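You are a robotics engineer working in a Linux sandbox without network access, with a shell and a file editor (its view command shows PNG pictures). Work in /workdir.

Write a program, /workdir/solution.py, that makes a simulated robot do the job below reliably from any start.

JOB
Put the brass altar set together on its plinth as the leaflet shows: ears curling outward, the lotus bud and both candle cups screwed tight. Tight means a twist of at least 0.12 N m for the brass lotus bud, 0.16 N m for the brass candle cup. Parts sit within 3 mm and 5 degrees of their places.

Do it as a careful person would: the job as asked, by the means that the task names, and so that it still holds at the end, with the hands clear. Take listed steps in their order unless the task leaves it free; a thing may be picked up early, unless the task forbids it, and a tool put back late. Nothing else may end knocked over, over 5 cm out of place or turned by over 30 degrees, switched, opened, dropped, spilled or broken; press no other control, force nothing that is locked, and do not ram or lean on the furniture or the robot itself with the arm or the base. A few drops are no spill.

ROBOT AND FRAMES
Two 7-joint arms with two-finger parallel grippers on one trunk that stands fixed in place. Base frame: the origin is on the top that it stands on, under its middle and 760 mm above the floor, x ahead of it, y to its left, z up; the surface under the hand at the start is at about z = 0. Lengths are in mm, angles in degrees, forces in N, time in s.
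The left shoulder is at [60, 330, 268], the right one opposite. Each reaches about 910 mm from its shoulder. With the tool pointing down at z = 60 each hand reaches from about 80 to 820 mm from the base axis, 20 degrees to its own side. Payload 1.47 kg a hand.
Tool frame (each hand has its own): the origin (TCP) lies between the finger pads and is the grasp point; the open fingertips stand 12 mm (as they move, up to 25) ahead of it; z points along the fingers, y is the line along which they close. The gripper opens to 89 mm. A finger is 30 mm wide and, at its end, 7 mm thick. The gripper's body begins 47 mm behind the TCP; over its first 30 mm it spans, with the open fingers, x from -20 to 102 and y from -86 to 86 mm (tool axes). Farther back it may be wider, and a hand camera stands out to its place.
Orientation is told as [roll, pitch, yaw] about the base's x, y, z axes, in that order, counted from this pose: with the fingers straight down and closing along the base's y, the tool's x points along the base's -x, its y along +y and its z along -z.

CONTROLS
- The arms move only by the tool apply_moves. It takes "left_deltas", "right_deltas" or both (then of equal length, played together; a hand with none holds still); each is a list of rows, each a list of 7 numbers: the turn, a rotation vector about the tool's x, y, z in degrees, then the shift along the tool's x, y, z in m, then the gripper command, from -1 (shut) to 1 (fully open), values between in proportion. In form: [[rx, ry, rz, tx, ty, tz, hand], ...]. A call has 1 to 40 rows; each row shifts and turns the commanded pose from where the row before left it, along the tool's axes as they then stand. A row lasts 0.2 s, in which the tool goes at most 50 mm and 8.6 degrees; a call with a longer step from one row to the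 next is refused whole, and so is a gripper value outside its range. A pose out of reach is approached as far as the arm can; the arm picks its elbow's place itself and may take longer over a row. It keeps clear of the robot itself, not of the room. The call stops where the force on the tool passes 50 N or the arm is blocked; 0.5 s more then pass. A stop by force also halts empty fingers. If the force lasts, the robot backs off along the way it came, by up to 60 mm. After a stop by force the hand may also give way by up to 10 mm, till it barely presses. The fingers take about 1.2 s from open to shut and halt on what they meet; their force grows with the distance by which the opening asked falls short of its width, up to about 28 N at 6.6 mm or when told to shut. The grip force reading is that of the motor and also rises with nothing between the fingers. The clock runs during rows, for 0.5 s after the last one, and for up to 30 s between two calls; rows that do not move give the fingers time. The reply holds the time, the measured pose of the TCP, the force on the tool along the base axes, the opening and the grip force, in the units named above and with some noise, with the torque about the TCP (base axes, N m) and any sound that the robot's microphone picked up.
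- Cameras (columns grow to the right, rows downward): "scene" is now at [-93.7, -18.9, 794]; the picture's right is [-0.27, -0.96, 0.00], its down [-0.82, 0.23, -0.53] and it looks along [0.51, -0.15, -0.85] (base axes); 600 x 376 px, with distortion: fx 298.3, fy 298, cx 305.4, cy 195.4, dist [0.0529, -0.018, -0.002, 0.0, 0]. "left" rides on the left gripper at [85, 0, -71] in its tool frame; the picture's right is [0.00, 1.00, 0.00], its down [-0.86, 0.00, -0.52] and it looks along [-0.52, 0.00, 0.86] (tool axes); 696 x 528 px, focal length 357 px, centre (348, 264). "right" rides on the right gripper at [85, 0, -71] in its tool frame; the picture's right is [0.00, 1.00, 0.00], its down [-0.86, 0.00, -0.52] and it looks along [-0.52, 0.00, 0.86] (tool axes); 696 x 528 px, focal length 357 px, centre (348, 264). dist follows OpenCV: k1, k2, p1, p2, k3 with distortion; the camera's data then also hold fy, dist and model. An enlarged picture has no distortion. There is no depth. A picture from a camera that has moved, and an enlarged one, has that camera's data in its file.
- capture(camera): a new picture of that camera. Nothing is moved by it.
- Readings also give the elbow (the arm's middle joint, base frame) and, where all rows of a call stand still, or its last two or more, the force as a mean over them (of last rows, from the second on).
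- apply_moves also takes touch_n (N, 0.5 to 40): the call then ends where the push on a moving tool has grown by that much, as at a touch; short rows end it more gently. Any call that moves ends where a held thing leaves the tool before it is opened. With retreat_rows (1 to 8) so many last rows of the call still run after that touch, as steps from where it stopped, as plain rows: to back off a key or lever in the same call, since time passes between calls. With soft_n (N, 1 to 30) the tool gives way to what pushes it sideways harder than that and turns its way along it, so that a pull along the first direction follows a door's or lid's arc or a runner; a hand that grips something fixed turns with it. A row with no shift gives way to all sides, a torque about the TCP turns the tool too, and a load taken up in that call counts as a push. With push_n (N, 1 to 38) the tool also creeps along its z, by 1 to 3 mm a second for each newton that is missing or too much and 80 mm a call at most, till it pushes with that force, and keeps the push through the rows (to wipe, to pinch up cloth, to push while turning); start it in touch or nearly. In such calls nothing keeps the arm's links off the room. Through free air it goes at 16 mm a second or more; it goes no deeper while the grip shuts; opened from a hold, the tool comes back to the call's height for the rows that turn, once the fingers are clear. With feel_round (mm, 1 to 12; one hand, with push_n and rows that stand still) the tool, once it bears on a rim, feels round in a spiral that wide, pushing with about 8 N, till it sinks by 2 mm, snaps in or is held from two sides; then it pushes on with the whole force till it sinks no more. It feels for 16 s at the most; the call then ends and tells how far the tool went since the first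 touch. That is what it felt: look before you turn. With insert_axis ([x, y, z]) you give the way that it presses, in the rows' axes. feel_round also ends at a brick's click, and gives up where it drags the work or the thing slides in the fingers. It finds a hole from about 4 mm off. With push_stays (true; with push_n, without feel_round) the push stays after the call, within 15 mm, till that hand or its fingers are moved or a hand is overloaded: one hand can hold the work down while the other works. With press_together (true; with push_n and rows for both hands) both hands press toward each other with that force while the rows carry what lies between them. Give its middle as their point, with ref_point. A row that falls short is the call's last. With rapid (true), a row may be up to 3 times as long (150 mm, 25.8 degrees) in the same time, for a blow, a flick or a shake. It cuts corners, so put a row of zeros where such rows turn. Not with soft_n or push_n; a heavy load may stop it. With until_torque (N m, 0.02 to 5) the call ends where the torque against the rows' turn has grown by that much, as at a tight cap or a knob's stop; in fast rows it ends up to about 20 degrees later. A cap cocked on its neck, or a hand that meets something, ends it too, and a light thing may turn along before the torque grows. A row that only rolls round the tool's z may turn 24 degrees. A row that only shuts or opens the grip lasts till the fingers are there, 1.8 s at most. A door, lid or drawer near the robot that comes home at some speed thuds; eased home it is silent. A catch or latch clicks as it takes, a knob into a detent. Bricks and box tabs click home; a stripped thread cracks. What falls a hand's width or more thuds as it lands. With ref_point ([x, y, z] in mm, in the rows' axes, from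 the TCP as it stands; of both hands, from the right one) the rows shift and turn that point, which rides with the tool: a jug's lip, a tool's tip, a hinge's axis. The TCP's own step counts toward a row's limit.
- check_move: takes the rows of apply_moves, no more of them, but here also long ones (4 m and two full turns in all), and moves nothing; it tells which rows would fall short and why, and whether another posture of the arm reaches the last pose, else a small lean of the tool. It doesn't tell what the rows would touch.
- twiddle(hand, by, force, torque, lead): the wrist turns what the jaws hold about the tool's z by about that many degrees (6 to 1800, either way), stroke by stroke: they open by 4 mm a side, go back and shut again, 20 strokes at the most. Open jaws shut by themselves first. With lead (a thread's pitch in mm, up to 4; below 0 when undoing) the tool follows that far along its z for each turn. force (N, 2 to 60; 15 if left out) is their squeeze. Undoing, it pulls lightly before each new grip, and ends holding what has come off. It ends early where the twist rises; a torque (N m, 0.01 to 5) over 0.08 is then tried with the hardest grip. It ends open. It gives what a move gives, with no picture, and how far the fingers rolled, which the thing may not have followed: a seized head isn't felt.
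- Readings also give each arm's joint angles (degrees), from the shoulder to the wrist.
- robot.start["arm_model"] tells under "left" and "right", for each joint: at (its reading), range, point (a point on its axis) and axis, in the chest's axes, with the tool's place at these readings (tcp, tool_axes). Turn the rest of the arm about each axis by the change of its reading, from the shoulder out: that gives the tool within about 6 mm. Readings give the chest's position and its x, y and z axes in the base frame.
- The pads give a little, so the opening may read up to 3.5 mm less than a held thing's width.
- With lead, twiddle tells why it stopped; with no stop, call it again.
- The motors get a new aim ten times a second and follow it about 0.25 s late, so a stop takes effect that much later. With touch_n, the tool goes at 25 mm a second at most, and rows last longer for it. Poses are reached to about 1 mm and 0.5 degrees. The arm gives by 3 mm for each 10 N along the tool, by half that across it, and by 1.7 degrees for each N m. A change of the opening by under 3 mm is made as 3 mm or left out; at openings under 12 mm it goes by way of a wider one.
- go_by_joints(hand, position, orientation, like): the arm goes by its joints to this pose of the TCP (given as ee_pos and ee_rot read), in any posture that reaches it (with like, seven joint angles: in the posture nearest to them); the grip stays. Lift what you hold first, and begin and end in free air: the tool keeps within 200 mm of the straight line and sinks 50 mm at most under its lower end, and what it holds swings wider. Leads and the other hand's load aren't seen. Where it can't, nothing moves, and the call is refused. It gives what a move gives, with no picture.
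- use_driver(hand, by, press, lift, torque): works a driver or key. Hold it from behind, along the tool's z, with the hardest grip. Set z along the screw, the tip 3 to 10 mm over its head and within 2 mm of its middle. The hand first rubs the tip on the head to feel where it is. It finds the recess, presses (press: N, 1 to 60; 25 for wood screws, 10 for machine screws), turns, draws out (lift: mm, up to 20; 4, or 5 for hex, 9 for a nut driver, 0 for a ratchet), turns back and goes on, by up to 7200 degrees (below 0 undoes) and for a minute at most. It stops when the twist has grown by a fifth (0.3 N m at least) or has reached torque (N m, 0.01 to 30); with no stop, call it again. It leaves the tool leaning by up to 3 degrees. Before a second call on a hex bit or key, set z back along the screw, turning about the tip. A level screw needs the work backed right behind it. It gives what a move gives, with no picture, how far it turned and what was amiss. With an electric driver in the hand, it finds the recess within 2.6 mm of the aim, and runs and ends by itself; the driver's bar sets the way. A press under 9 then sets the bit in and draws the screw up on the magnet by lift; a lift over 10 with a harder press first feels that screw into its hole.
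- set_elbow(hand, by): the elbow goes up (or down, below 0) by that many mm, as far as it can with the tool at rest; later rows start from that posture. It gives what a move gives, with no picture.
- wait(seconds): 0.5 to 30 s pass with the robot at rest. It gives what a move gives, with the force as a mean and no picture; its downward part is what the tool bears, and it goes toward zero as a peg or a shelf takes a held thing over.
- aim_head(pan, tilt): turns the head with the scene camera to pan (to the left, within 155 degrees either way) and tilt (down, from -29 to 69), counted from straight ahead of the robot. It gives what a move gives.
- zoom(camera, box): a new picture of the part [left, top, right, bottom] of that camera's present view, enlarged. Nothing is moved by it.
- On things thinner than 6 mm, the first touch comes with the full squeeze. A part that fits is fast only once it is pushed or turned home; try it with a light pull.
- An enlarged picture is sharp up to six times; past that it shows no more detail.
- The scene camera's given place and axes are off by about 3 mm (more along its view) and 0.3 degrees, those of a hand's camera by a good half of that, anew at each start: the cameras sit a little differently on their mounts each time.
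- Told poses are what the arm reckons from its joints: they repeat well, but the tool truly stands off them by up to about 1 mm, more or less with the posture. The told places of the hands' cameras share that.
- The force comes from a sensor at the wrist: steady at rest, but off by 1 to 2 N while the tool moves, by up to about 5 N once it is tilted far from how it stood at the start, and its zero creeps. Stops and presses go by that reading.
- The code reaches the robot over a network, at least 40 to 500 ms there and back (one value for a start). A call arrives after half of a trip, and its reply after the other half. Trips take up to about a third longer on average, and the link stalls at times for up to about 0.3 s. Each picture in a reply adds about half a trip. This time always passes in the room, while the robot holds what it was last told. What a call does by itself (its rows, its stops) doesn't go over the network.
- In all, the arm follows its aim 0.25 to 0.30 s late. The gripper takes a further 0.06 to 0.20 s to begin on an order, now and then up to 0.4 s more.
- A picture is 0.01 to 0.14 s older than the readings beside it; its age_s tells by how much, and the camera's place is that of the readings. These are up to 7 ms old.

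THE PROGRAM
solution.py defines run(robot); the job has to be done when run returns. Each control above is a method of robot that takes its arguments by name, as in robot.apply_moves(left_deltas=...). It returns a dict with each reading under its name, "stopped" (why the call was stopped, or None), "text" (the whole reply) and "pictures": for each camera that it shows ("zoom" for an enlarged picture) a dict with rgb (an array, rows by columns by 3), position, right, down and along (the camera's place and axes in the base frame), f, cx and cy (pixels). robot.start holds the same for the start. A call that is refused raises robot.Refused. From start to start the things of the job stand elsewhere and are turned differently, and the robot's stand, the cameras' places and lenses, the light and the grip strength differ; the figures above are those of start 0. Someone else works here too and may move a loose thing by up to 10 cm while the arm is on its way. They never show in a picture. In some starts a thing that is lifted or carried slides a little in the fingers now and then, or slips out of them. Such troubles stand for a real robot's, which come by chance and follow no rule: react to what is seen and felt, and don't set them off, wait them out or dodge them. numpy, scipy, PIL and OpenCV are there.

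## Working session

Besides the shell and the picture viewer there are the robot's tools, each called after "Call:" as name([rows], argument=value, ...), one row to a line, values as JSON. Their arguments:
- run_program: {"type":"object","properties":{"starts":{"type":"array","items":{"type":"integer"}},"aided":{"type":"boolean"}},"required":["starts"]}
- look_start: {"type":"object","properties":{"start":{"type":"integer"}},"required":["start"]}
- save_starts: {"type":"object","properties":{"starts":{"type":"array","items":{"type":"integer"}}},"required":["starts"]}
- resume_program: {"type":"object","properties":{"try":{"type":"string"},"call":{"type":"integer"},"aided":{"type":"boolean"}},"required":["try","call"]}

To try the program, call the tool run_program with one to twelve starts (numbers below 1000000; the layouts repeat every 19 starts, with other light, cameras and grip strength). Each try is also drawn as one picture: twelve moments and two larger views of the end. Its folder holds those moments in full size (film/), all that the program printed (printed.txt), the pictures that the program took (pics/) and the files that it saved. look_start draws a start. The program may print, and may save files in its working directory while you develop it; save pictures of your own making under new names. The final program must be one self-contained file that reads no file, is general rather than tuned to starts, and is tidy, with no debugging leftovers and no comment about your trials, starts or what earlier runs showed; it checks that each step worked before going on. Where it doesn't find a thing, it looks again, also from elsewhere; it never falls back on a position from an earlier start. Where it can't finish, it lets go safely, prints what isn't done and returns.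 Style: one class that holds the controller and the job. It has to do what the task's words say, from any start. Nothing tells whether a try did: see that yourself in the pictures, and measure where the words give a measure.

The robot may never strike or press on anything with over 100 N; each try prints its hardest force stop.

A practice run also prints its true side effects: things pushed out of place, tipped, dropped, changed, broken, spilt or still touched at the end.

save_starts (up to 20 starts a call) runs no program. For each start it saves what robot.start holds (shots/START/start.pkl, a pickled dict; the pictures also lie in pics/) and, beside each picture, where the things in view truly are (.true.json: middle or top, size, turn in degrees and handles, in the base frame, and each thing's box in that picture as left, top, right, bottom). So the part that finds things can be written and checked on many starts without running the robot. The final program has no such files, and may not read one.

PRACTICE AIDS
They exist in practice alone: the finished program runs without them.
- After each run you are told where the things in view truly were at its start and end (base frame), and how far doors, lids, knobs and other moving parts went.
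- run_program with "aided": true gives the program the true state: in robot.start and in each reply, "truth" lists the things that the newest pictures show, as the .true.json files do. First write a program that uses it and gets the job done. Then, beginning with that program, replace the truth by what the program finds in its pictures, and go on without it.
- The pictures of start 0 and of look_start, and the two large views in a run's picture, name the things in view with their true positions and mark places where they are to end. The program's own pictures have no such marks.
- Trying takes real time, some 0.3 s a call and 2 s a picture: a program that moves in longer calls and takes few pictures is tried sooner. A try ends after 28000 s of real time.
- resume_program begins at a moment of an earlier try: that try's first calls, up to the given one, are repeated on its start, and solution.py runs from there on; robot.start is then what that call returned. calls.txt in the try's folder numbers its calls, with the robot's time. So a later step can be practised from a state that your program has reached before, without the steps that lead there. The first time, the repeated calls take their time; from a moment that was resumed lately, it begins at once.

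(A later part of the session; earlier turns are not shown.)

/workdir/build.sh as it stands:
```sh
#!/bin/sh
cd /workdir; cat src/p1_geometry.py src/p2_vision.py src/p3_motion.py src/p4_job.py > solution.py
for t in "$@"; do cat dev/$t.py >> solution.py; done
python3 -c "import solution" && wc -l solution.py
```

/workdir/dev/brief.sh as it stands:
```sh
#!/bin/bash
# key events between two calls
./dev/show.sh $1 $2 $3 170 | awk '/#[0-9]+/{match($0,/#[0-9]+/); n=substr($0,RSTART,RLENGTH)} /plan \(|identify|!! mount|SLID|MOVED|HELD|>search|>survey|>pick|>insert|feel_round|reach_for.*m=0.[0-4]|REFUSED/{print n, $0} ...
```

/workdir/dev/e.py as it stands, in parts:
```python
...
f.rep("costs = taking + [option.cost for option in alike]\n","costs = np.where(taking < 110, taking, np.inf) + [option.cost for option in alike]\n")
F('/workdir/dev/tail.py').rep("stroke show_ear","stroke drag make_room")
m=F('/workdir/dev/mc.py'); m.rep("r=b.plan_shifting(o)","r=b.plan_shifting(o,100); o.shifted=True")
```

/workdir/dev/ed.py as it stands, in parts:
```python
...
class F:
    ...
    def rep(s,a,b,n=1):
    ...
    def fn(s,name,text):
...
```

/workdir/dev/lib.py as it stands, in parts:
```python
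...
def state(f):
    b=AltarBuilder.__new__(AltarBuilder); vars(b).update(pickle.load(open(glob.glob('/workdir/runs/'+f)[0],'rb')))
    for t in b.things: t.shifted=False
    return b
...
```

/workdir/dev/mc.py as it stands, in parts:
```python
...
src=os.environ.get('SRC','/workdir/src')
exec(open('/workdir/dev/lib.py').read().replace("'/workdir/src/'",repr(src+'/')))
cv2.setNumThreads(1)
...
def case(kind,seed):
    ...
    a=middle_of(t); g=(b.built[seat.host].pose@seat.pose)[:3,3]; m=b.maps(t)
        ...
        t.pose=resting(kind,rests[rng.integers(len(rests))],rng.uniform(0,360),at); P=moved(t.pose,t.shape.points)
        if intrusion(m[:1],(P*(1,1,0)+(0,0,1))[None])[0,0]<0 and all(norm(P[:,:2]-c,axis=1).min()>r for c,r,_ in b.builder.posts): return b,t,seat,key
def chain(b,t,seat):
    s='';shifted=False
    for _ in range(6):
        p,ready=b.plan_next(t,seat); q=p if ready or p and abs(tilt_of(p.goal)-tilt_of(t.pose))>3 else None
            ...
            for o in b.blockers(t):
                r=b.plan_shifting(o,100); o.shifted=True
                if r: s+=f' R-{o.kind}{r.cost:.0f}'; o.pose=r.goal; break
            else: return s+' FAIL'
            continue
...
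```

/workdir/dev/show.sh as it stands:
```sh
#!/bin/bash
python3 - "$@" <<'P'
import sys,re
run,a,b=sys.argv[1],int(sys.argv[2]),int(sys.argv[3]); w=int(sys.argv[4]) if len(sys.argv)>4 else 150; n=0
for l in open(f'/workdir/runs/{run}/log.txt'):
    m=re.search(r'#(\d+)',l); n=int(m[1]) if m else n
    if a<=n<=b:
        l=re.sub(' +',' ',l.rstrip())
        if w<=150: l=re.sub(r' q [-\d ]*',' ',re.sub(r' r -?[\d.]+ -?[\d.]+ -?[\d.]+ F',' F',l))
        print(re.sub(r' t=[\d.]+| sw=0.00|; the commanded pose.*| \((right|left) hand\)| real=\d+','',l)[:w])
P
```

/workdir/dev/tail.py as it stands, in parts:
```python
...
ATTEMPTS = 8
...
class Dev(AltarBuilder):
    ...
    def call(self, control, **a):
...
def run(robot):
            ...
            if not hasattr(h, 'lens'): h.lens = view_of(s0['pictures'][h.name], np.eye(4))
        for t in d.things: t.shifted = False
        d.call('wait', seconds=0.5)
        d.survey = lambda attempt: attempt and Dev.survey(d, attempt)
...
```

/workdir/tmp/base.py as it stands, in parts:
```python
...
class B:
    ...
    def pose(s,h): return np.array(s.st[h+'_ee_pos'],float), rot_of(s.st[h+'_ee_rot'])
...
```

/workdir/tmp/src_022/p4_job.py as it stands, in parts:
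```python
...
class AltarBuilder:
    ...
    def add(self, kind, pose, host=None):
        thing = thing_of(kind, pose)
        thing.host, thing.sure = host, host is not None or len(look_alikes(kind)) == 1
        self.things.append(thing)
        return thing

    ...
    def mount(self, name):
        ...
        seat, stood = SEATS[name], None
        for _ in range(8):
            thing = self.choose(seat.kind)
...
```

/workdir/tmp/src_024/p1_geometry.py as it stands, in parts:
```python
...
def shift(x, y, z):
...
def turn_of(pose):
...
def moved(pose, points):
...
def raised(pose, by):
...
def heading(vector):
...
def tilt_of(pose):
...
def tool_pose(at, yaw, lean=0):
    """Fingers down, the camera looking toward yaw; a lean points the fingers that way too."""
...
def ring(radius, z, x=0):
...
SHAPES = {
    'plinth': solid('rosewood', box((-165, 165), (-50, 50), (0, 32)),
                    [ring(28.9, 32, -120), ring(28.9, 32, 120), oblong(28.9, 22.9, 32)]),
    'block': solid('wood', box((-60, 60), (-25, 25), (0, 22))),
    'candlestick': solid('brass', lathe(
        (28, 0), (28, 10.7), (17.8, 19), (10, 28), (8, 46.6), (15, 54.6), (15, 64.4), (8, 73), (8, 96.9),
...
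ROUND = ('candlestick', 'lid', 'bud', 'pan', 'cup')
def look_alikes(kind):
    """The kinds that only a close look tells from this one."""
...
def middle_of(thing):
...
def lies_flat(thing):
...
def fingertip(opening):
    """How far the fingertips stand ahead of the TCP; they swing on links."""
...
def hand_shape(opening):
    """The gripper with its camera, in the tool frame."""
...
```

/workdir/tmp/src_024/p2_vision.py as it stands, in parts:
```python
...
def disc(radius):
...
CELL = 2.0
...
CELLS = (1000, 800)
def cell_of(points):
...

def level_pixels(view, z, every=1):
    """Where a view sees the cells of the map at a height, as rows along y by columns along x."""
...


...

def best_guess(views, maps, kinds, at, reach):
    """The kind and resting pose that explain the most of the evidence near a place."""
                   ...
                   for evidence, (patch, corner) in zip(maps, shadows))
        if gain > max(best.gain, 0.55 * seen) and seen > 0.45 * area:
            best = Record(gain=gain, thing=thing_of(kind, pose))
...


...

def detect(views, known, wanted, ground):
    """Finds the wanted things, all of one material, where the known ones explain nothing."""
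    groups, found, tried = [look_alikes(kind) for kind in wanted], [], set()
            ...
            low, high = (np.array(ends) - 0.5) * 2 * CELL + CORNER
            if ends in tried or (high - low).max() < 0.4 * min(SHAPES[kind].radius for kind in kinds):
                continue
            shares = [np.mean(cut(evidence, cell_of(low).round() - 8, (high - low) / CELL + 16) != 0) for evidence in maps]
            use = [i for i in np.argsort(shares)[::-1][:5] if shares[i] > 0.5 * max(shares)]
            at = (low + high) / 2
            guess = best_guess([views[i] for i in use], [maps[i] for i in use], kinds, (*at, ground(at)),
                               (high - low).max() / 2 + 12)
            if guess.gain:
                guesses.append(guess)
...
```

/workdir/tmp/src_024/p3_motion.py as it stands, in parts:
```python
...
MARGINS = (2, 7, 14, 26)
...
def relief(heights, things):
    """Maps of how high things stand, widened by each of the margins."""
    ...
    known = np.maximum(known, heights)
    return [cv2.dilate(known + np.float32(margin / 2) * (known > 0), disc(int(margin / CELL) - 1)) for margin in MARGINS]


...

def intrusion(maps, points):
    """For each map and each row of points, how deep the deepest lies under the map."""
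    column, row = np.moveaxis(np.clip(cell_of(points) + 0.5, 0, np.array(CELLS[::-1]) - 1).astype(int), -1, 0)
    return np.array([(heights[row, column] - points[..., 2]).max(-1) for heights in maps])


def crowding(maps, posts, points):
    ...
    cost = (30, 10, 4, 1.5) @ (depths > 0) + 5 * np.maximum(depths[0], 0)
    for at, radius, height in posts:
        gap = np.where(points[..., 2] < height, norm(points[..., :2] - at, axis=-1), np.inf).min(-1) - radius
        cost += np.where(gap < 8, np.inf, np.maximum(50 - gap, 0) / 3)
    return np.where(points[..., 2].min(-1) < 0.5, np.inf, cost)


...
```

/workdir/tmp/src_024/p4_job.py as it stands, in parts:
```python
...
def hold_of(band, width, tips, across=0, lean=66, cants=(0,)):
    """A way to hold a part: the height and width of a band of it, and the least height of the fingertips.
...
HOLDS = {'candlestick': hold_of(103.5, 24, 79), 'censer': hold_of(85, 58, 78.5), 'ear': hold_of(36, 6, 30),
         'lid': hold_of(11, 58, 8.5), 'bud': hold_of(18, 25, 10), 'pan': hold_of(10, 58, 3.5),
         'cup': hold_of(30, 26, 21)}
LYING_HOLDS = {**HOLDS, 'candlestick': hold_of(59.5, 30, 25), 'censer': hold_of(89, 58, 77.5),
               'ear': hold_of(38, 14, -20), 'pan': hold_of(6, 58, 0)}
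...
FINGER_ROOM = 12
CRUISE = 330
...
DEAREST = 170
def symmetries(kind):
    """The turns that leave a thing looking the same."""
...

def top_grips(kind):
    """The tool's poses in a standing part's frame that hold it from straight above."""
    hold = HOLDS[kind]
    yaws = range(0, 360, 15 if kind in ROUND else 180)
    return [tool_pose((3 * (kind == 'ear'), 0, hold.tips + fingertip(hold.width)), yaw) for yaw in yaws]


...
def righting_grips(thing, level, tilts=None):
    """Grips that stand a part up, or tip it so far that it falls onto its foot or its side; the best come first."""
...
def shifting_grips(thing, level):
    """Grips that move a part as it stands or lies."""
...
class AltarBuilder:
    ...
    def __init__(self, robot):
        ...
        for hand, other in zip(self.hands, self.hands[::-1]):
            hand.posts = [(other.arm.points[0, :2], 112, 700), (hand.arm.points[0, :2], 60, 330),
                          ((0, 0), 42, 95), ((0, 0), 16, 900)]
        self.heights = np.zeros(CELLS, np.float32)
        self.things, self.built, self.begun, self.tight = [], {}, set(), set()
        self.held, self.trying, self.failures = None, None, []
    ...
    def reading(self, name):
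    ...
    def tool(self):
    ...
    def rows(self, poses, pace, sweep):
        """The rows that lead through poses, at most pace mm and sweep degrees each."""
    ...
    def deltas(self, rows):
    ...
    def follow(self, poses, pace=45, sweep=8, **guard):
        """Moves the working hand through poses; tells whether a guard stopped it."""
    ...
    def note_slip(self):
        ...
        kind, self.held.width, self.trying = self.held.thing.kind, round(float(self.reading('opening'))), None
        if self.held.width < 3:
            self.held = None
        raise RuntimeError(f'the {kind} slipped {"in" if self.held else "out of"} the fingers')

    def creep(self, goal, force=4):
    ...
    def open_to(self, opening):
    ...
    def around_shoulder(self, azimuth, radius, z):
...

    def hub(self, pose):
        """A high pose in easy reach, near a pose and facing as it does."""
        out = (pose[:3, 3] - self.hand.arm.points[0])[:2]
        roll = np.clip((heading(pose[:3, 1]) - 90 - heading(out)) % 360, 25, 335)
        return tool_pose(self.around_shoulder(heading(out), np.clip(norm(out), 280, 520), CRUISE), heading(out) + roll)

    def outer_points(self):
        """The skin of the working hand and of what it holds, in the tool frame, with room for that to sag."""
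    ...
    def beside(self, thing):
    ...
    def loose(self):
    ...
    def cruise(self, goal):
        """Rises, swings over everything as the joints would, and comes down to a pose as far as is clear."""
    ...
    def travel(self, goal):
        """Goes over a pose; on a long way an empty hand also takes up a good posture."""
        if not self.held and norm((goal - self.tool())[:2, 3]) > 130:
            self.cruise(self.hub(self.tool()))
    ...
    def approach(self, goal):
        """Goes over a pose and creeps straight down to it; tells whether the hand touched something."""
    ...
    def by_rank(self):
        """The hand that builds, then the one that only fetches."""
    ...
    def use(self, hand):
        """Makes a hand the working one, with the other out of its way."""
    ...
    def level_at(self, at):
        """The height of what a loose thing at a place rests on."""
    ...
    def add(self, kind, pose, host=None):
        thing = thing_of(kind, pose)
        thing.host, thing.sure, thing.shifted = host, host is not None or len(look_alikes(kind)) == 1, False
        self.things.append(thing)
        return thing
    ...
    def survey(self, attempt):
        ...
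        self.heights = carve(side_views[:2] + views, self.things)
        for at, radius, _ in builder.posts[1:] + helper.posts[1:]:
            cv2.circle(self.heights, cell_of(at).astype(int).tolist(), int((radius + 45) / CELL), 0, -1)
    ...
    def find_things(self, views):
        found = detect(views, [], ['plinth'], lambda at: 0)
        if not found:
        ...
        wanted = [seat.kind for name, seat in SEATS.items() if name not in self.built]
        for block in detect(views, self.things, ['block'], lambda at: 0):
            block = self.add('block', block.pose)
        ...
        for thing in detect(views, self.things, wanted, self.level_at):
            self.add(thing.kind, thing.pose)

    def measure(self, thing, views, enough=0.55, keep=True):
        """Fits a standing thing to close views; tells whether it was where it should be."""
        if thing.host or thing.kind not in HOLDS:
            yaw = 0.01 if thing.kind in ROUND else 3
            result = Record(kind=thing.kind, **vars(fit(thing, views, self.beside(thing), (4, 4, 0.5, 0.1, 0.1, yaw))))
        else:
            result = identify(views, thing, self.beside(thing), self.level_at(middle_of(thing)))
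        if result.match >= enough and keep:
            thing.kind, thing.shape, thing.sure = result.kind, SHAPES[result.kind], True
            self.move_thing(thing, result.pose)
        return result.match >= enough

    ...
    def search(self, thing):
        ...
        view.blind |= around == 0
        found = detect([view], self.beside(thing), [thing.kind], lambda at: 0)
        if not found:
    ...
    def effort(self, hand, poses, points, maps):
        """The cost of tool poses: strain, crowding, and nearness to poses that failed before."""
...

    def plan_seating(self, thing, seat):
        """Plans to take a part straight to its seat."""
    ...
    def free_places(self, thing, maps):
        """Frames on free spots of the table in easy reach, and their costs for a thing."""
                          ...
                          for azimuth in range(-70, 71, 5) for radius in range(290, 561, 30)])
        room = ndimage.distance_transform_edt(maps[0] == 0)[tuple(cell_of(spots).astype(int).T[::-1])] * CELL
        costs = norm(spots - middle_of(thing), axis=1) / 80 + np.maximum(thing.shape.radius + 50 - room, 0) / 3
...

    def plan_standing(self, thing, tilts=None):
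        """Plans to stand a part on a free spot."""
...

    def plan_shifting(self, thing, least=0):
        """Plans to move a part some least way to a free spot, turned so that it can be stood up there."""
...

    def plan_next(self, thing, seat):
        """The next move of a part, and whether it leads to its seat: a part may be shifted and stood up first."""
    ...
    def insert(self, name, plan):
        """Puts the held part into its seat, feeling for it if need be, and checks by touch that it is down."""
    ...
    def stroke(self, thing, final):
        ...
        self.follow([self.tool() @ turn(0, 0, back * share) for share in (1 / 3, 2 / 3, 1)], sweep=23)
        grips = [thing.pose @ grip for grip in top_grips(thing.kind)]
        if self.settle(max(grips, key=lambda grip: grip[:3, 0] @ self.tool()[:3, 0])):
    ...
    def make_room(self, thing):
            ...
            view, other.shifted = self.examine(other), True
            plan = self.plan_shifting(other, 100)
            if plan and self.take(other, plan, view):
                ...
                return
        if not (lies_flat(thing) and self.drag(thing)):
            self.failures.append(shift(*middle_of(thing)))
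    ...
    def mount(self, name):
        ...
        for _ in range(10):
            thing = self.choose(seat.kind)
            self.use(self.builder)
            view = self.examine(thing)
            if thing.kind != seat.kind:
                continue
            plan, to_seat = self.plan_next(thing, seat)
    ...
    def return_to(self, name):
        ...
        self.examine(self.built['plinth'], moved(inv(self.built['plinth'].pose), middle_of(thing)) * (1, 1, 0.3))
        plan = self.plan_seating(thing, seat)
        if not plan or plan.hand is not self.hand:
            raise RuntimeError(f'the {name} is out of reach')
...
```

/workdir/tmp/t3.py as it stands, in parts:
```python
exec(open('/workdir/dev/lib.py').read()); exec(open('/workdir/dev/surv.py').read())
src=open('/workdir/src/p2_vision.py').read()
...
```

View /workdir/runs/024_start42/film.png

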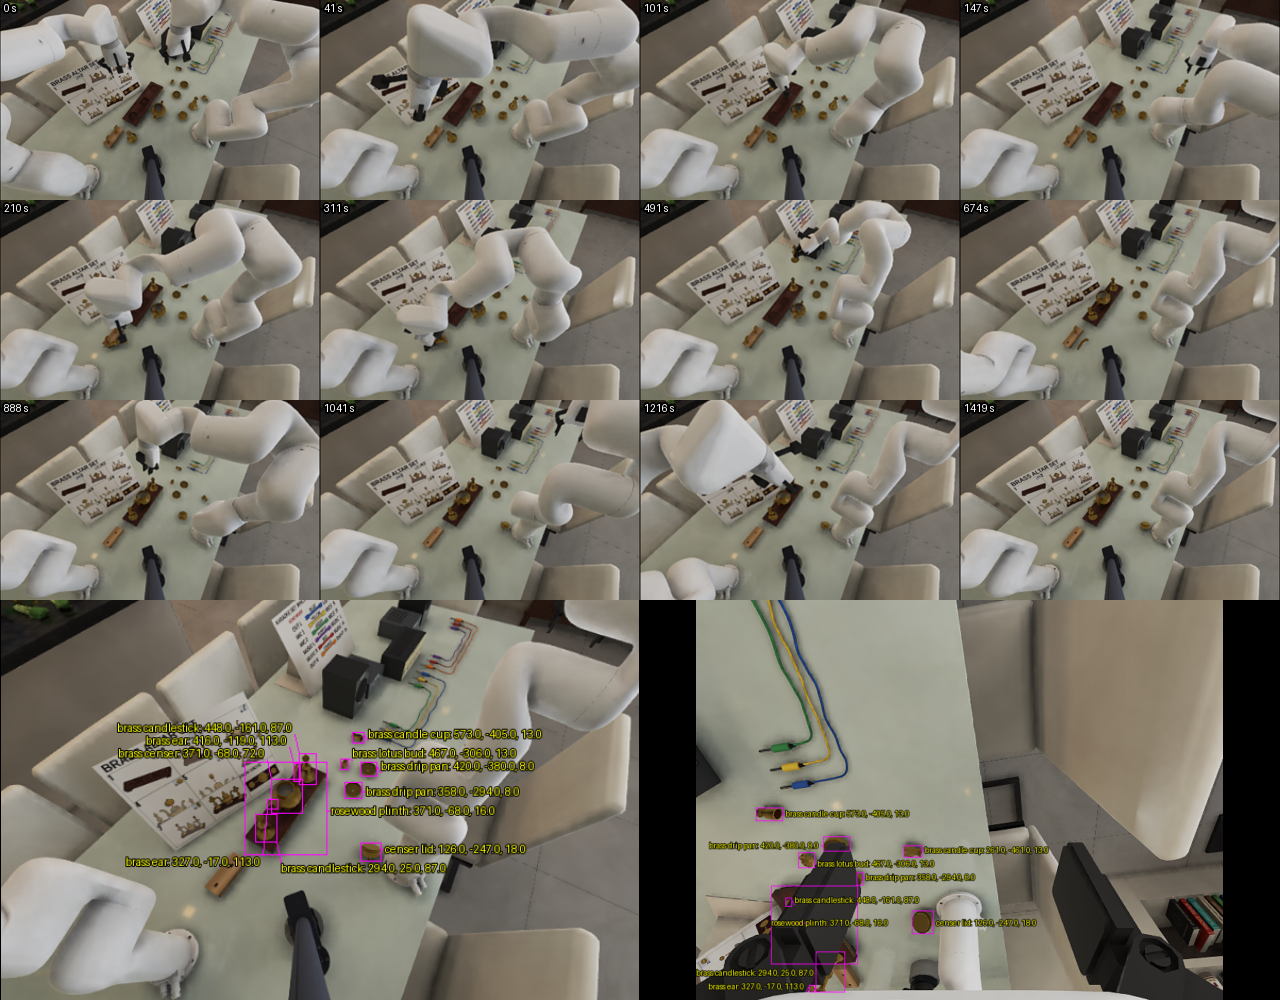

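```bash
cd /workdir/dev && cat > ../tmp/e1.py <<'E'
import sys; sys.path.insert(0,'/workdir/dev')
from ed import F
f=F(2)
f.rep('def best_guess(views, maps, kinds, at, reach):','def best_guess(views, maps, kinds, at, reach, enough):')
f.rep('max(best.gain, 0.55 * seen)','max(best.gain, enough * seen)')
f.rep('''def detect(views, known, wanted, ground):
    """Finds the wanted things, all of one material, where the known ones explain nothing."""''','''def detect(views, known, wanted, ground=lambda at: 0, enough=0.55):
    """Finds the wanted things, all of one material, where the known ones explain nothing.

    ground gives the height on which a thing would rest at a place, or None where none is sought.
    """''')
f.rep('''            if ends in tried or (high - low).max() < 0.4 * min(SHAPES[kind].radius for kind in kinds):
                continue
''','''            at, size = (low + high) / 2, (high - low).max()
            if ends in tried or ground(at) is None or size < 0.4 * min(SHAPES[kind].radius for kind in kinds):
                continue
''')
f.rep('''            at = (low + high) / 2
            guess = best_guess([views[i] for i in use], [maps[i] for i in use], kinds, (*at, ground(at)),
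                               (high - low).max() / 2 + 12)
''','''            guess = best_guess([views[i] for i in use], [maps[i] for i in use], kinds, (*at, ground(at)),
                               size / 2 + 12, enough)
''')
f=F(3)
f.rep('''    for at, radius, height in posts:
        gap = np.where(points[..., 2] < height, norm(points[..., :2] - at, axis=-1), np.inf).min(-1) - radius
''','''    for at, radius, low, high in posts:
        level_with = (points[..., 2] > low) & (points[..., 2] < high)
        gap = np.where(level_with, norm(points[..., :2] - at, axis=-1), np.inf).min(-1) - radius
''')
f=F(4)
f.rep('''            hand.posts = [(other.arm.points[0, :2], 112, 700), (hand.arm.points[0, :2], 60, 330),
                          ((0, 0), 42, 95), ((0, 0), 16, 900)]
''','''            hand.posts = [(other.arm.points[0, :2], 112, 150, 700), (other.arm.points[0, :2], 60, 0, 150),
                          (hand.arm.points[0, :2], 60, 0, 330), ((0, 0), 42, 0, 95), ((0, 0), 16, 0, 900)]
''')
f.rep("for at, radius, _ in builder.posts[1:] + helper.posts[1:]:","for at, radius, *_ in builder.posts[1:]:")
f.rep("self.things, self.built, self.begun, self.tight = [], {}, set(), set()","self.things, self.built, self.begun, self.tight, self.fallen = [], {}, set(), set(), set()")
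f.rep('''        if self.held.width < 3:
            self.held = None
''','''        if self.held.width < 3:
            self.held = None
        self.fallen.add(kind)
''')
f.fn('hub','''    def hub(self, pose):
        """A high pose in easy reach and clear of the head's post, near a pose and facing as it does."""
        out, side = (pose[:3, 3] - self.hand.arm.points[0])[:2], self.hand.side
        roll = np.clip((heading(pose[:3, 1]) - 90 - heading(out)) % 360, 25, 335)
        azimuth = side * max(side * heading(out), -72)
        return tool_pose(self.around_shoulder(azimuth, np.clip(norm(out), 280, 520), CRUISE), azimuth + roll)
''')
f.rep("detect(views, [], ['plinth'], lambda at: 0)","detect(views, [], ['plinth'])")
f.rep("detect(views, self.things, ['block'], lambda at: 0)","detect(views, self.things, ['block'])")
f.rep("detect([view], self.beside(thing), [thing.kind], lambda at: 0)","detect([view], self.beside(thing), [thing.kind])")
f.rep('''            self.add(thing.kind, thing.pose)

    def measure''','''            self.add(thing.kind, thing.pose)
        for kind in sorted(self.fallen):
            alike = look_alikes(kind)
            if sum(thing.kind in alike for thing in self.loose()) < sum(other in alike for other in wanted):
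                self.find_askew(views, kind)

    def find_askew(self, views, kind):
        """Seeks a fallen part that leans on a known thing, and so looks only roughly as it should."""
        close_by = relief(0, self.things)[-1] > 0
        for thing in detect(views, self.things, [kind], lambda at: 0 if under(close_by, at) else None, 0.15):
            self.add(thing.kind, thing.pose).askew = True

    def measure''')
f.rep('''        thing.host, thing.sure, thing.shifted = host, host is not None or len(look_alikes(kind)) == 1, False
''','''        thing.host, thing.sure = host, host is not None or len(look_alikes(kind)) == 1
        thing.shifted = thing.askew = False
''')
f.fn('plan_seating','''    def plan_seating(self, thing, seat, options):
        """Plans to take a part straight to its seat."""
        places = np.array([self.built[seat.host].pose @ seat.pose @ spin for spin in symmetries(thing.kind)])
        return self.plan(thing, options, lambda _: (places, norm(turn_of(inv(thing.pose) @ places), axis=1) / 200))
''')
f.fn('plan_standing','''    def plan_standing(self, thing, options):
        """Plans to stand a part on a free spot."""
        places, extra = self.free_places(thing, self.maps(thing))
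        return self.plan(thing, options, lambda option: (places @ option.turned, extra))
''')
f.fn('plan_shifting','''    def plan_shifting(self, thing, wished=(), least=0):
        """Plans to move a part some least way to a free spot, turned so that one of the wished grips suits it there."""
        maps, level = self.maps(thing), self.level_at(middle_of(thing))
        places, extra = self.free_places(thing, maps)
        poses = places @ shift(*-middle_of(thing)[:2], -level) @ thing.pose
        extra[norm(places[:, :2, 3] - middle_of(thing)[:2], axis=1) < least] = np.inf
        then = [self.effort(self.builder, poses @ option.grip, hand_shape(option.width + FINGER_ROOM).skin, maps)
                for option in wished]
        extra += np.min(then + [np.full(len(poses), 60)], 0) * bool(wished)
        return self.plan(thing, shifting_grips(thing, level), lambda _: (poses, extra))
''')
f.fn('plan_next','''    def next_grips(self, thing, seat):
        """The grips for the next move of a part, and whether that leads to its seat or only stands it up."""
        if tilt_of(thing.pose) < 10:
            return top_grips(thing.kind), True
        level = self.level_at(middle_of(thing))
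        if thing.kind != 'ear':
            return righting_grips(thing, level), False
        # An ear cannot stand, so a leaning hand seats it; tipped onto its other face, it lets the hand lean the other way.
        options = righting_grips(thing, level)
        costs = self.effort(self.builder, [self.built[seat.host].pose @ seat.pose @ option.grip for option in options],
                            hand_shape(LYING_HOLDS['ear'].width + FINGER_ROOM).skin, self.maps(thing))
        if costs.min() > 100:
            return righting_grips(thing, level, [-14]), False
        return [option for option, cost in zip(options, costs) if cost < costs.min() + 25], True

    def plan_next(self, thing, seat):
        """The next move of a part, and whether it leads to its seat; an awkward part is shifted first."""
        options, to_seat = self.next_grips(thing, seat)
        direct = self.plan_seating(thing, seat, options) if to_seat else self.plan_standing(thing, options)
        if direct and (thing.shifted or not direct.awkward) or thing.host:
            return direct, to_seat
        lying = tilt_of(thing.pose) > 10
        shifting = self.plan_shifting(thing, options[:3] if lying else ())
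        if not shifting or direct and lying and shifting.awkward:
            return direct, to_seat
        thing.shifted = True
        return shifting, False
''')
f.fn('top_grips','''def top_grips(kind):
    """The grips that hold a standing part from straight above; a grip is the tool's pose in the part's frame."""
    hold = HOLDS[kind]
    at = 3 * (kind == 'ear'), 0, hold.tips + fingertip(hold.width)
    return [Record(grip=tool_pose(at, yaw), width=hold.width, cost=0) for yaw in range(0, 360, 15 if kind in ROUND else 180)]
''')
f.rep("grips = [thing.pose @ grip for grip in top_grips(thing.kind)]","grips = [thing.pose @ option.grip for option in top_grips(thing.kind)]")
f.rep("        plan = self.plan_seating(thing, seat)\n","        plan = self.plan_seating(thing, seat, top_grips(thing.kind))\n")
f.rep("room = ndimage.distance_transform_edt(maps[0] == 0)[tuple(cell_of(spots).astype(int).T[::-1])] * CELL","room = under(ndimage.distance_transform_edt(maps[0] == 0), spots) * CELL")
f.fn('drag','''    def plan_drag(self, thing):
        """The hand and pose that press on a part with shut fingertips, and the pull toward the open."""
        maps, level = self.maps(thing), self.level_at(middle_of(thing))
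        pulls = ring(35, 0)
        ways = np.linspace(0, pulls, 7, axis=1)[:, 1:, None] + moved(thing.pose, thing.shape.points)
        gaps = [norm(ways[..., :2] - at, axis=-1) - radius for at, radius, *_ in self.hand.posts[1:]]
        gaps.append(under(ndimage.distance_transform_edt(maps[0] <= level + 1), ways) * CELL)
        pull = shift(*pulls[np.log(np.maximum(np.min(gaps, 0), 0.2)).sum((1, 2)).argmax()])
        spots = [moved(thing.pose, (0, 0, share * thing.shape.middle[2])) + (0, 0, 4) for share in (1, 0.8)]
        stances = (0, 0), (0, -9), (0, 9), (25, -14), (-25, 14), (-45, 14)
        poses = np.array([tool_pose(spot, yaw, lean) @ shift(offset, 0, -fingertip(0))
                          for (lean, offset), spot, yaw in product(stances, spots, range(0, 360, 15))])
        for hand in self.by_rank():
            costs = sum(self.effort(hand, ends, hand_shape(0).skin, maps) for ends in (poses, pull @ poses))
            if costs.min() < DEAREST:
                return Record(hand=hand, pose=poses[np.argmin(costs + 40 * (1 + poses[:, 2, 2]))], pull=pull)
        return None

    def drag(self, thing):
        """Draws a part out into the open under the shut fingertips; tells whether that could be done."""
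        plan = self.plan_drag(thing)
        if not plan:
            return False
        self.use(plan.hand)
        self.travel(plan.pose)
        self.open_to(0)
        self.failures.append(plan.pose)  # a second try presses elsewhere
        if self.approach(raised(plan.pose, -6)) and (self.tool() - plan.pose)[2, 3] < thing.shape.radius:
            self.call('apply_moves', **self.deltas(self.rows([plan.pull @ self.tool()], 3, 1)), push_n=4,
                      insert_axis=(-self.tool()[2, :3]).tolist())
            thing.pose, thing.askew = plan.pull @ thing.pose, False
        self.follow([raised(self.tool(), 25)], pace=5)
        self.open_to(40)
        return True
''')
f.rep("if not (lies_flat(thing) and self.drag(thing)):","if tilt_of(thing.pose) < 10 or not self.drag(thing):")
f.rep('''            thing = self.choose(seat.kind)
            self.use(self.builder)
''','''            thing = self.choose(seat.kind)
            if thing.askew or thing.kind in self.fallen and tilt_of(thing.pose) > 10 and self.failures_at(thing) > 2:
                self.drag(thing)
            self.use(self.builder)
''')
f.fn('choose','''    def failures_at(self, thing):
        return sum(norm(pose[:2, 3] - middle_of(thing)[:2]) < 30 for pose in self.failures)

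    def choose(self, kind):
        """The loose thing that most likely is a part of this kind, and gave the least trouble."""
        found = [thing for thing in self.loose() if thing.kind == kind or thing.kind in look_alikes(kind) and not thing.sure]
        if not found:
            raise RuntimeError(f'no {kind} is in sight')
        return min(found, key=lambda thing: (thing.askew, thing.kind != kind, self.failures_at(thing), not thing.sure))
''')
f=F(2)
f.rep('''def level_pixels(''','''def under(cells, points):
    """The values of a map under points."""
    column, row = np.moveaxis(np.clip(cell_of(points) + 0.5, 0, np.array(CELLS[::-1]) - 1).astype(int), -1, 0)
    return cells[row, column]


def level_pixels(''')
F(3).fn('intrusion','''def intrusion(maps, points):
    """For each map and each row of points, how deep the deepest lies under the map."""
    return np.moveaxis((under(np.dstack(maps), points) - points[..., 2:]).max(-2), -1, 0)
''')
E
python3 ../tmp/e1.py && cd .. && ./build.sh tail && grep -n "insert_axis" -B1 -A1 runs/024_start68/calls.txt | head -8 | cut -c1-300
```

```text
1816 solution.py
```

```bash
cd /workdir/dev && cat > ../tmp/e2.py <<'E'
import sys; sys.path.insert(0,'/workdir/dev')
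from ed import F
F(2).rep('''"""The values of a map under points."""''','''"""The values of a map, or of a stack of maps, under points."""''').rep("return cells[row, column]","return cells[..., row, column]")
f=F(3).fn('intrusion','''def intrusion(maps, points):
    """For each map and each row of points, how deep the deepest lies under the map."""
    return (under(maps, points) - points[..., 2]).max(-1)
''')
f.rep("    return [cv2.dilate(known + np.float32(margin / 2) * (known > 0), disc(int(margin / CELL) - 1)) for margin in MARGINS]",
"""    return np.array([cv2.dilate(known + np.float32(margin / 2) * (known > 0), disc(int(margin / CELL) - 1))
                     for margin in MARGINS])""")
f=F(4)
f.rep('''        """Goes over a pose; on a long way an empty hand also takes up a good posture."""
        if not self.held and norm((goal - self.tool())[:2, 3]) > 130:''','''        """Goes over a pose; on a long way or with its elbow swung aside, an empty hand first takes up a good posture."""
        if not self.held and (norm((goal - self.tool())[:2, 3]) > 130 or abs(self.reading('joint angles')[2]) > 40):''')
f.rep("self.plan_shifting(other, 100)","self.plan_shifting(other, least=100)")
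g=F('/workdir/dev/lib.py').rep("for t in b.things: t.shifted=False","b.fallen=set()\n    for t in b.things: t.shifted=t.askew=False\n    for hand,other in zip(b.hands,b.hands[::-1]): hand.posts=[(other.arm.points[0, :2], 112, 150, 700), (other.arm.points[0, :2], 60, 0, 150),(hand.arm.points[0, :2], 60, 0, 330), ((0, 0), 42, 0, 95), ((0, 0), 16, 0, 900)]")
g=F('/workdir/dev/mc.py').rep("b.plan_shifting(o,100)","b.plan_shifting(o,least=100)").rep("for c,r,_ in b.builder.posts)","for c,r,*_ in b.builder.posts[1:])")
g.rep("            else: return s+' FAIL'","""            else:
                d=tilt_of(t.pose)>10 and b.plan_drag(t)
                if not d: return s+' FAIL'
                s+=f' D{d.hand.name[0]}{180-tilt_of(d.pose):.0f}'; t.pose=d.pull@t.pose""").rep("for _ in range(6):","for _ in range(8):")
g=F('/workdir/dev/tail.py').rep("        for t in d.things: t.shifted = False\n","""        for t in d.things: t.shifted = t.askew = False
        d.fallen = set(FALLEN)
        for hand, other in zip(d.hands, d.hands[::-1]): hand.posts = [(other.arm.points[0, :2], 112, 150, 700), (other.arm.points[0, :2], 60, 0, 150),(hand.arm.points[0, :2], 60, 0, 330), ((0, 0), 42, 0, 95), ((0, 0), 16, 0, 900)]
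""")
E
python3 ../tmp/e2.py && cd .. && ./build.sh tail && (V=1 timeout 550 python3 dev/mc.py 0:14 ear > tmp/mc1.txt 2>&1 & timeout 550 python3 dev/mc.py 0:14 lid censer > tmp/mc2.txt 2>&1; wait; cat tmp/mc1.txt tmp/mc2.txt | cut -c1-200)
```

```text
1819 solution.py
ear 0 022_start23 tilt90 at [ 266. -114.] r298  M25rw14:0/0>90 P43rw14:66/24>0
ear 1 019_start29 tilt90 at [200. -63.] r301  R-bud17 Dr0 M30rw14:0/0>90 P37rw14:66/24>0
ear 2 022_start23 tilt90 at [285. 197.] r573  M19rw14:12/12>90 S24rw14:60/44>14 M16rw14:6/6>90 P44rw14:66/24>0
ear 3 022_start23 tilt90 at [233.  86.] r451  M39rw14:0/0>90 P46rw14:66/24>0
ear 4 022_start19 tilt90 at [ 222. -116.] r269  M21rw14:18/18>90 S24rw14:66/38>14 P53rw14:66/24>0
ear 5 019_start33 tilt90 at [212.   3.] r367  M24rw14:6/6>90 P92rw14:66/24>0
ear 6 019_start29 tilt90 at [158. -61.] r286  M26rw14:0/0>90 S25rw14:60/44>14 P62rw14:66/24>0
ear 7 022_start44 tilt90 at [ 505. -516.] r482  M13rw14:0/0>90 P30rw14:66/24>0
ear 8 022_start19 tilt90 at [165.  51.] r395  M22rw14:0/0>90 S23rw14:60/44>14 M13rw14:0/0>90 P44rw14:66/24>0
ear 9 019_start28 tilt90 at [130.  55.] r391  M22rw14:0/0>90 S23rw14:60/44>14 P83rw14:60/30>0
ear 10 022_start19 tilt90 at [154. -18.] r326  M24rw14:24/24>90 S23rw14:60/44>14 P37rw14:66/24>0
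ear 11 019_start22 tilt90 at [ 242. -214.] r216  Dr45 M33rw14:48/48>90 S23rw14:66/38>14 S39rw14:60/44>14 S23rw14:60/44>14 M13rw14:6/6>90 S23rw14:60/44>14 M12rw14:6/6>90 LOOP FAIL
ear 12 019_start31 tilt90 at [130. -98.] r243  M25rw14:24/24>90 P39rw14:66/24>0
ear 13 022_start37 tilt90 at [ 510. -620.] r535  M16rw14:6/6>90 P31rw14:66/24>0
== ear 1 of 14 3.2s
== lid 0 of 14 1.4s
censer 0 022_start34 tilt110 at [ 197. -220.] r176  R-cup22 Dr25 Dr25 Dr25 Dr25 Dr25 Dr25 Dr25 LOOP FAIL
censer 9 019_start29 tilt65 at [ 194. -334.] r134  R-cup13 Dr25 Dr25 Dr25 Dr25 Dr25 Dr25 Dr25 LOOP FAIL
censer 12 019_start33 tilt110 at [ 215. -170.] r223  R-bud26 Dr25 Dr25 Dr25 Dr25 Dr25 Dr25 Dr25 LOOP FAIL
== censer 3 of 14 1.9s
```

```bash
cd /workdir && ./dev/show.sh 024_start64 361 372 150 | cut -c1-150;  ./dev/show.sh 024_start64 387 396 150 | cut -c1-130; ./dev/show.sh 024_start68 207 245 150 | cut -c1-150
```

```text
 #361 apply1 r p 374.2 -552.5 81.6 F 0.0 -0.1 0.2 Tz 0.0 w 26.0 g 0 
 #362 apply16 r p 363.2 -545.5 78.9 F 0.0 -0.5 -0.1 Tz 0.01 w 26.0 g 0 
 #363 apply11 touch_n=5 r p 363.1 -545.7 32.6 F -0.1 -0.4 0.4 Tz -0.01 w 26.0 g 0 
 look 87 #364
 fit reach_for ear [87] m=0.88 n=104 d= [-0.52 -0.58 -0. ] [ 0. -0. -0.1] at [ 397.53 -519.62 3. ]
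 #365 apply2 touch_n=4 r p 362.2 -546.3 30.7 F 0.3 -0.8 2.2 Tz 0.01 w 26.0 g 0 
 #366 apply2 touch_n=4 r p 362.1 -546.2 30.7 F 0.4 -1.1 2.8 Tz 0.01 w 26.0 g 0 
 #367 apply2 touch_n=4 r p 362.1 -546.2 30.7 F 0.2 -0.9 2.9 Tz 0.01 w 26.0 g 0 
 #368 apply2 touch_n=4 r p 362.1 -546.2 30.7 F 0.3 -1.0 3.0 Tz 0.01 w 26.0 g 1 
 #369 apply2 touch_n=4 r p 362.9 -545.9 30.4 F -0.5 -1.3 4.9 Tz -0.01 w 26.0 g 0 
 #370 apply3 touch_n=3 r p 362.8 -546.0 30.3 F -0.3 0.2 2.4 Tz 0.0 w 26.0 g 0 STOP 2: touch
 #371 apply2 r p 362.1 -545.3 30.8 F -0.2 -0.7 0.9 Tz 0.0 w 26.0 g 0 
>examine ear
 #372 apply3 r p 362.5 -545.3 79.4 F -0.1 -0.2 0.2 Tz 0.0 w 26.0 g 0 
 #387 apply1 r p 378.9 -586.1 82.0 F 0.2 -0.5 0.4 Tz 0.02 w 26.0 g 0 
 #388 apply19 r p 391.1 -563.0 78.1 F -0.2 -0.5 0.2 Tz -0.01 w 26.0 g 0 
 #389 apply11 touch_n=5 r p 390.3 -563.6 33.2 F 0.0 -0.6 0.5 Tz 0.02 w 26.0 g 0 
 look 92 #390
 fit reach_for ear [92] m=0.76 n=141 d= [ 0.27 -0.5 -0. ] [-0. 0. 0.09] at [ 403.87 -554.12 3. ]
 #391 apply2 touch_n=4 r p 391.9 -563.5 29.7 F 0.1 -0.4 0.1 Tz 0.01 w 26.0 g 0 
 #392 apply2 touch_n=4 r p 391.9 -563.5 29.8 F -0.1 -0.4 0.2 Tz 0.01 w 26.0 g 0 
 #393 apply3 touch_n=3 r p 392.0 -563.5 25.2 F -0.8 -0.5 1.3 Tz 0.02 w 26.0 g 0 STOP 3: touch
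 #394 apply2 r p 391.8 -563.5 26.2 F 0.1 -0.5 0.5 Tz 0.01 w 26.0 g 0 
>pick ear
 #395 apply1 r p 391.8 -563.5 26.0 F -0.1 -0.7 0.6 Tz 0.01 w 14.0 g 28 
 #396 apply7 r p 391.5 -563.7 47.7 F -0.3 -0.5 -0.2 Tz 0.0 w 14.0 g 28 
>set_down
 look 51 #207
 fit reach_for ear [51] m=0.87 n=119 d= [0.41 0.27 0. ] [ 0. 0. -0.07] at [ 47.93 138.43 3. ]
 #208 apply2 touch_n=4 r p 99.5 122.3 30.7 F 0.0 -0.2 -0.1 Tz -0.05 w 26.4 g 0 
 #209 apply3 touch_n=3 r p 99.9 122.4 26.1 F 0.0 -0.3 1.0 Tz -0.04 w 26.4 g 0 STOP 3: touch
 #210 apply2 r p 99.2 122.1 27.1 F -0.4 -0.1 0.4 Tz -0.04 w 26.4 g 0 
>pick ear
 #211 apply1 r p 99.2 122.2 27.2 F -0.5 0.0 0.9 Tz -0.03 w 12.8 g 28 
 #212 apply7 r p 99.5 122.0 48.1 F -0.5 -0.1 -0.6 Tz -0.06 w 12.8 g 28 
>insert second ear
>hover ear False
>examine censer
 #213 apply4 r p 99.4 122.0 110.6 F -0.2 0.2 -0.7 Tz 0.0 w 12.8 g 28 
 #214 apply29 r p 449.9 -120.6 222.3 F -0.5 0.0 -0.5 Tz -0.01 w 12.8 g 28 
 look 52 #215 [ear [433.0, -122.0, 198.0] y137.0 t30]
 fit measure censer [52] m=0.84 n=290 d= [-1.48 -0.18 -0.67] [-0.01 0.03 0.01] at [404.03 -86.1 25.1 ]
 look 53 #216
 held ear 53 d [0. 0. 0.] -0.0 ('err', array([ 0.55, 0.21, -0.84]), 'tilt', 30, 30)
 #217 apply27 r p 432.7 -140.3 204.3 F -0.2 0.0 -0.6 Tz -0.03 w 12.8 g 28 
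 #218 apply11 touch_n=4 r p 434.4 -140.5 154.7 F -0.3 0.1 -0.3 Tz -0.03 w 12.8 g 28 
 look 54 #219 [ear [458.0, -129.0, 141.0] y-38.0 t4]
 fit measure censer [54] m=0.75 n=216 d= [0.6 1.43 0.61] [-0.03 0.07 0.11] at [404.63 -84.67 25.7 ]
 fit measure censer [52, 54] m=0.74 n=522 d= [0.37 0.17 0.98] [-0.05 -0.03 0.07] at [404.4 -85.93 26.08]
 #220 apply3 touch_n=4 r p 433.7 -139.9 146.6 F -0.3 0.2 -0.4 Tz -0.04 w 12.8 g 28 
 #221 apply6 touch_n=3.5 r p 433.9 -139.3 143.8 F -0.1 0.3 0.0 Tz -0.04 w 12.8 g 28 STOP 3: touch
 #222 apply3 r p 433.9 -139.4 146.7 F -0.3 0.0 -0.7 Tz -0.04 w 12.8 g 28 
 #223 apply2 r p 433.7 -139.4 148.6 F -0.5 0.1 -0.9 Tz -0.06 w 12.8 g 28 
>hover ear True
>examine censer
 #224 apply4 r p 433.9 -140.3 207.0 F -0.3 0.1 -0.5 Tz -0.04 w 12.8 g 28 
 #225 apply27 r p 448.9 -121.0 215.0 F -0.5 0.1 -0.5 Tz -0.02 w 12.8 g 28 
 look 55 #226 [ear [432.0, -122.0, 191.0] y137.0 t31]
 fit measure censer [55] m=0.86 n=293 d= [-0.37 0.08 -0.85] [-0. 0.02 -0. ] at [404.03 -85.85 25.23]
 look 56 #227
 held ear 56 d [0. 0. 0.] -0.0 ('err', array([ 0.69, 0.24, -1.07]), 'tilt', 31, 30)
 #228 apply27 r p 433.7 -139.3 205.1 F -0.5 0.3 -0.9 Tz -0.07 w 12.8 g 28 
 #229 apply12 touch_n=4 r p 432.9 -139.8 155.4 F -0.4 0.0 -0.5 Tz -0.05 w 12.8 g 28 
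 look 57 #230 [ear [456.0, -128.0, 141.0] y-38.0 t3]
 fit measure censer [57] m=0.68 n=221 d= [0.72 0.8 0.23] [0. 0.06 0.1 ] at [404.74 -85.05 25.46]
 fit measure censer [55, 57] m=0.73 n=521 d= [0.36 0.03 0.54] [-0.06 -0.06 0.09] at [404.38 -85.82 25.77]
 #231 apply3 touch_n=4 r p 434.4 -139.5 146.8 F -0.5 -0.2 -0.4 Tz -0.03 w 12.8 g 28 
 #232 apply2 touch_n=4 r p 433.3 -139.4 146.6 F -0.4 0.0 -0.5 Tz -0.04 w 12.8 g 28 
 #233 apply2 touch_n=4 r p 433.4 -139.5 146.6 F -0.2 -0.1 -0.5 Tz -0.03 w 12.8 g 28 
 #234 apply6 touch_n=3.5 r p 434.5 -139.8 144.2 F -0.7 -0.3 0.2 Tz -0.04 w 12.8 g 28 STOP 3: touch
 #235 apply3 push_n=5 feel_round=2 r p 428.1 -148.0 98.0 F -0.5 -0.2 -0.7 Tz -0.04 w 12.8 g 28 the right tool went since the first touch: [-6.5, -9.0,
 #236 apply7 touch_n=6 r p 428.1 -148.1 122.4 F -0.6 -0.1 -0.6 Tz -0.04 w 12.8 g 28 
 #237 apply3 r p 427.6 -148.6 125.5 F -0.3 0.1 -0.8 Tz -0.03 w 12.8 g 27 
 #238 apply9 r p 427.5 -148.8 149.5 F -0.6 0.0 -0.9 Tz -0.06 w 12.8 g 28 
>hover ear True
>examine censer
 #239 apply3 r p 427.6 -148.8 192.2 F -0.5 -0.1 -0.8 Tz -0.05 w 12.8 g 28 
 #240 apply27 r p 449.0 -120.0 215.2 F -0.4 0.1 -0.7 Tz -0.02 w 12.8 g 28 
 look 58 #241 [ear [432.0, -121.0, 190.0] y136.0 t46] [ear [352.0, -46.0, 113.0] y143.0 t0]
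 fit measure censer [58] m=0.87 n=292 d= [-0.02 -1.1 -0.91] [0.02 0.03 0.97] at [404.37 -86.92 24.86]
 look 59 #242
 HELD ear 59 d [-3.04 0.51 0.26] -3.9 ('err', array([ 1.35, -0.57, 1.01]), 'tilt', 46, 26)
 #243 apply27 r p 435.6 -140.3 203.7 F -0.6 0.0 -0.4 Tz -0.05 w 12.8 g 28 
 #244 apply11 touch_n=4 r p 435.9 -140.0 154.8 F -0.7 -0.1 -0.6 Tz -0.05 w 12.8 g 28 
 look 60 #245 [ear [458.0, -129.0, 139.0] y-37.0 t19]
 fit measure censer [60] m=0.70 n=222 d= [0.74 1.04 0.67] [-0.01 0.06 0.09] at [405.1 -85.88 25.53]
 fit measure censer [58, 60] m=0.73 n=522 d= [0.47 0.15 1.01] [-0.05 -0.06 0.08] at [404.83 -86.78 25.87]
```

```bash
cd /workdir/dev && cat > ../tmp/e3.py <<'E'
import sys; sys.path.insert(0,'/workdir/dev')
from ed import F
f=F(4)
f.fn('hold_of','''def hold_of(band, width, tips, across=0, leans=(0, 66), cants=(0,)):
    """A way to hold a part: the height and width of a band of it, and the least height of the fingertips.

    The jaws may close across a lying part or along it, lean between two angles, and cant round the part's axis.
    """
    leans = [lean for lean in range(-66, 67, 6) if leans[0] <= abs(lean) <= leans[1]]
    return Record(band=band, width=width, tips=tips, across=across, leans=leans, cants=cants)
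''')
f.rep("'ear': hold_of(38, 14, -20),","'ear': hold_of(38, 14, -20, leans=(30, 66)),")
f.rep("lean=36, cants","leans=(0, 36), cants").rep("hold_of(30, 14, -20, lean=0)","hold_of(30, 14, -20, leans=(0, 0))")
f.rep("range(-hold.lean, hold.lean + 1, 6)","hold.leans")
f.rep('''            depths = np.minimum(np.min(depths, 0), 14 - abs(offsets) / 10)
''','''            depths = np.minimum(np.min(depths, 0) - abs(offsets) / 100, 14 - abs(offsets) / 10)
''')
E
python3 ../tmp/e3.py; cat > resume.py <<'E'

FALLEN = ['ear', 'lid', 'pan']; ATTEMPTS = 4; STEPS = 1
_run = run
def run(robot):
    global RESUME
    import glob, re
    for f in glob.glob('/workdir/runs/02[4-9]*/survey_*.pkl') + glob.glob('/workdir/runs/03*/survey_*.pkl'):
        n = f.split('_')[-1][:-4]
        if f"#{n} t={robot.start['t']} " in open(f.rsplit('/', 1)[0] + '/log.txt').read(): RESUME = f
    print(RESUME)
    _run(robot)
_step = Dev.step
def step(self, name):
    _step(self, name); self.done = getattr(self, 'done', 0) + 1
    if self.done >= STEPS: self.cruise(self.hub(self.tool())); raise KeyError('enough')
Dev.step = step
E
cd ..; ./build.sh tail resume; ls runs/024_start42/survey*; ./dev/brief.sh 024_start42 330 480 140 | grep -E "lid|survey" | head
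```

```text
1836 solution.py
runs/024_start42/survey_0.pkl
runs/024_start42/survey_101.pkl
runs/024_start42/survey_308.pkl
runs/024_start42/survey_447.pkl
runs/024_start42/survey_481.pkl
runs/024_start42/survey_512.pkl
runs/024_start42/survey_551.pkl
runs/024_start42/survey_584.pkl
runs/024_start42/survey_616.pkl
runs/024_start42/survey_656.pkl
#433  identify lid -> lid [103] m=0.92 n=241 tilt=0 mid [ 197.7 -267.86 22.66] was [ 198. -268. 22.25]
#438 >pick lid
#442  SLID INJECT lid [ 221.5 -328.7 140.4]
#443  MOVED censer lid [216, -325, 137] [126, -247, 18] yaw -144.0 -106.0 tilt 136
#445  !! mount the lid slipped out of the fingers
#447 >survey 3
#479  identify lid -> lid [116] m=0.86 n=228 tilt=136 mid [ 125.28 -247.36 18.05] was [ 126. -248. 18.8]
#479  !! mount the lid cannot be gripped where it lies
```

Call:
resume_program(try="024_start38", call=292, aided=true)

```text
start 38: the program ran to its end; ended at 808 s after 123 calls; force stops 0; side effects: none; picture: runs/026_start38/film.png
truly, at the start (base frame, mm): rosewood plinth middle [400.0, -109.0, 16.0], turned -43.0 degrees; brass censer middle [223.0, -115.0, 47.0], turned 137.0 degrees; brass ear middle [202.0, 104.0, 44.0], turned -60.0 degrees; brass ear middle [235.0, 48.0, 44.0], turned -60.0 degrees; censer lid middle [511.0, -354.0, 23.0], turned 173.0 degrees; brass candlestick middle [199.0, -425.0, 62.0], turned 145.0 degrees; brass drip pan middle [323.0, -274.0, 8.0], turned 128.0 degrees; brass candlestick middle [395.0, -435.0, 62.0], turned 143.0 degrees; brass drip pan middle [621.0, -409.0, 8.0], turned -21.0 degrees; brass lotus bud middle [411.0, -250.0, 13.0], turned 116.0 degrees; brass candle cup middle [302.0, -445.0, 13.0], turned -12.0 degrees; brass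 candle cup middle [535.0, -472.0, 13.0], turned 45.0 degrees; altar set leaflet middle [552.0, 87.0, 133.0], turned -42.0 degrees; slotted block middle [217.0, 79.0, 11.0], turned -60.0 degrees; blue plug middle [624.0, -513.0, 7.0], turned -43.0 degrees; yellow plug middle [653.0, -540.0, 7.0], turned -43.0 degrees
truly, at the end (base frame, mm): rosewood plinth middle [400.0, -109.0, 16.0], turned -43.0 degrees; brass censer middle [400.0, -109.0, 72.0], turned 136.0 degrees; brass ear middle [351.0, -61.0, 113.0], turned 136.0 degrees; brass ear middle [251.0, 6.0, 17.0], turned -160.0 degrees; censer lid middle [511.0, -354.0, 23.0], turned 173.0 degrees; brass candlestick middle [488.0, -190.0, 87.0], turned 147.0 degrees; brass drip pan middle [323.0, -274.0, 8.0], turned 128.0 degrees; brass candlestick middle [312.0, -28.0, 87.0], turned 145.0 degrees; brass drip pan middle [621.0, -409.0, 8.0], turned -21.0 degrees; brass lotus bud middle [411.0, -250.0, 13.0], turned 116.0 degrees; brass candle cup middle [299.0, -444.0, 13.0], turned -12.0 degrees; brass candle cup middle [535.0, -472.0, 13.0], turned 45.0 degrees
/workdir/runs/024_start38/survey_292.pkl
Trouble: no ear is in sight.
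Trouble: no ear is in sight.
Trouble: no ear is in sight.
Trouble: no ear is in sight.
Not done: second ear, lid, bud, first pan, second pan, first cup, second cup.
real 205 sim 807.7 looks 118
```

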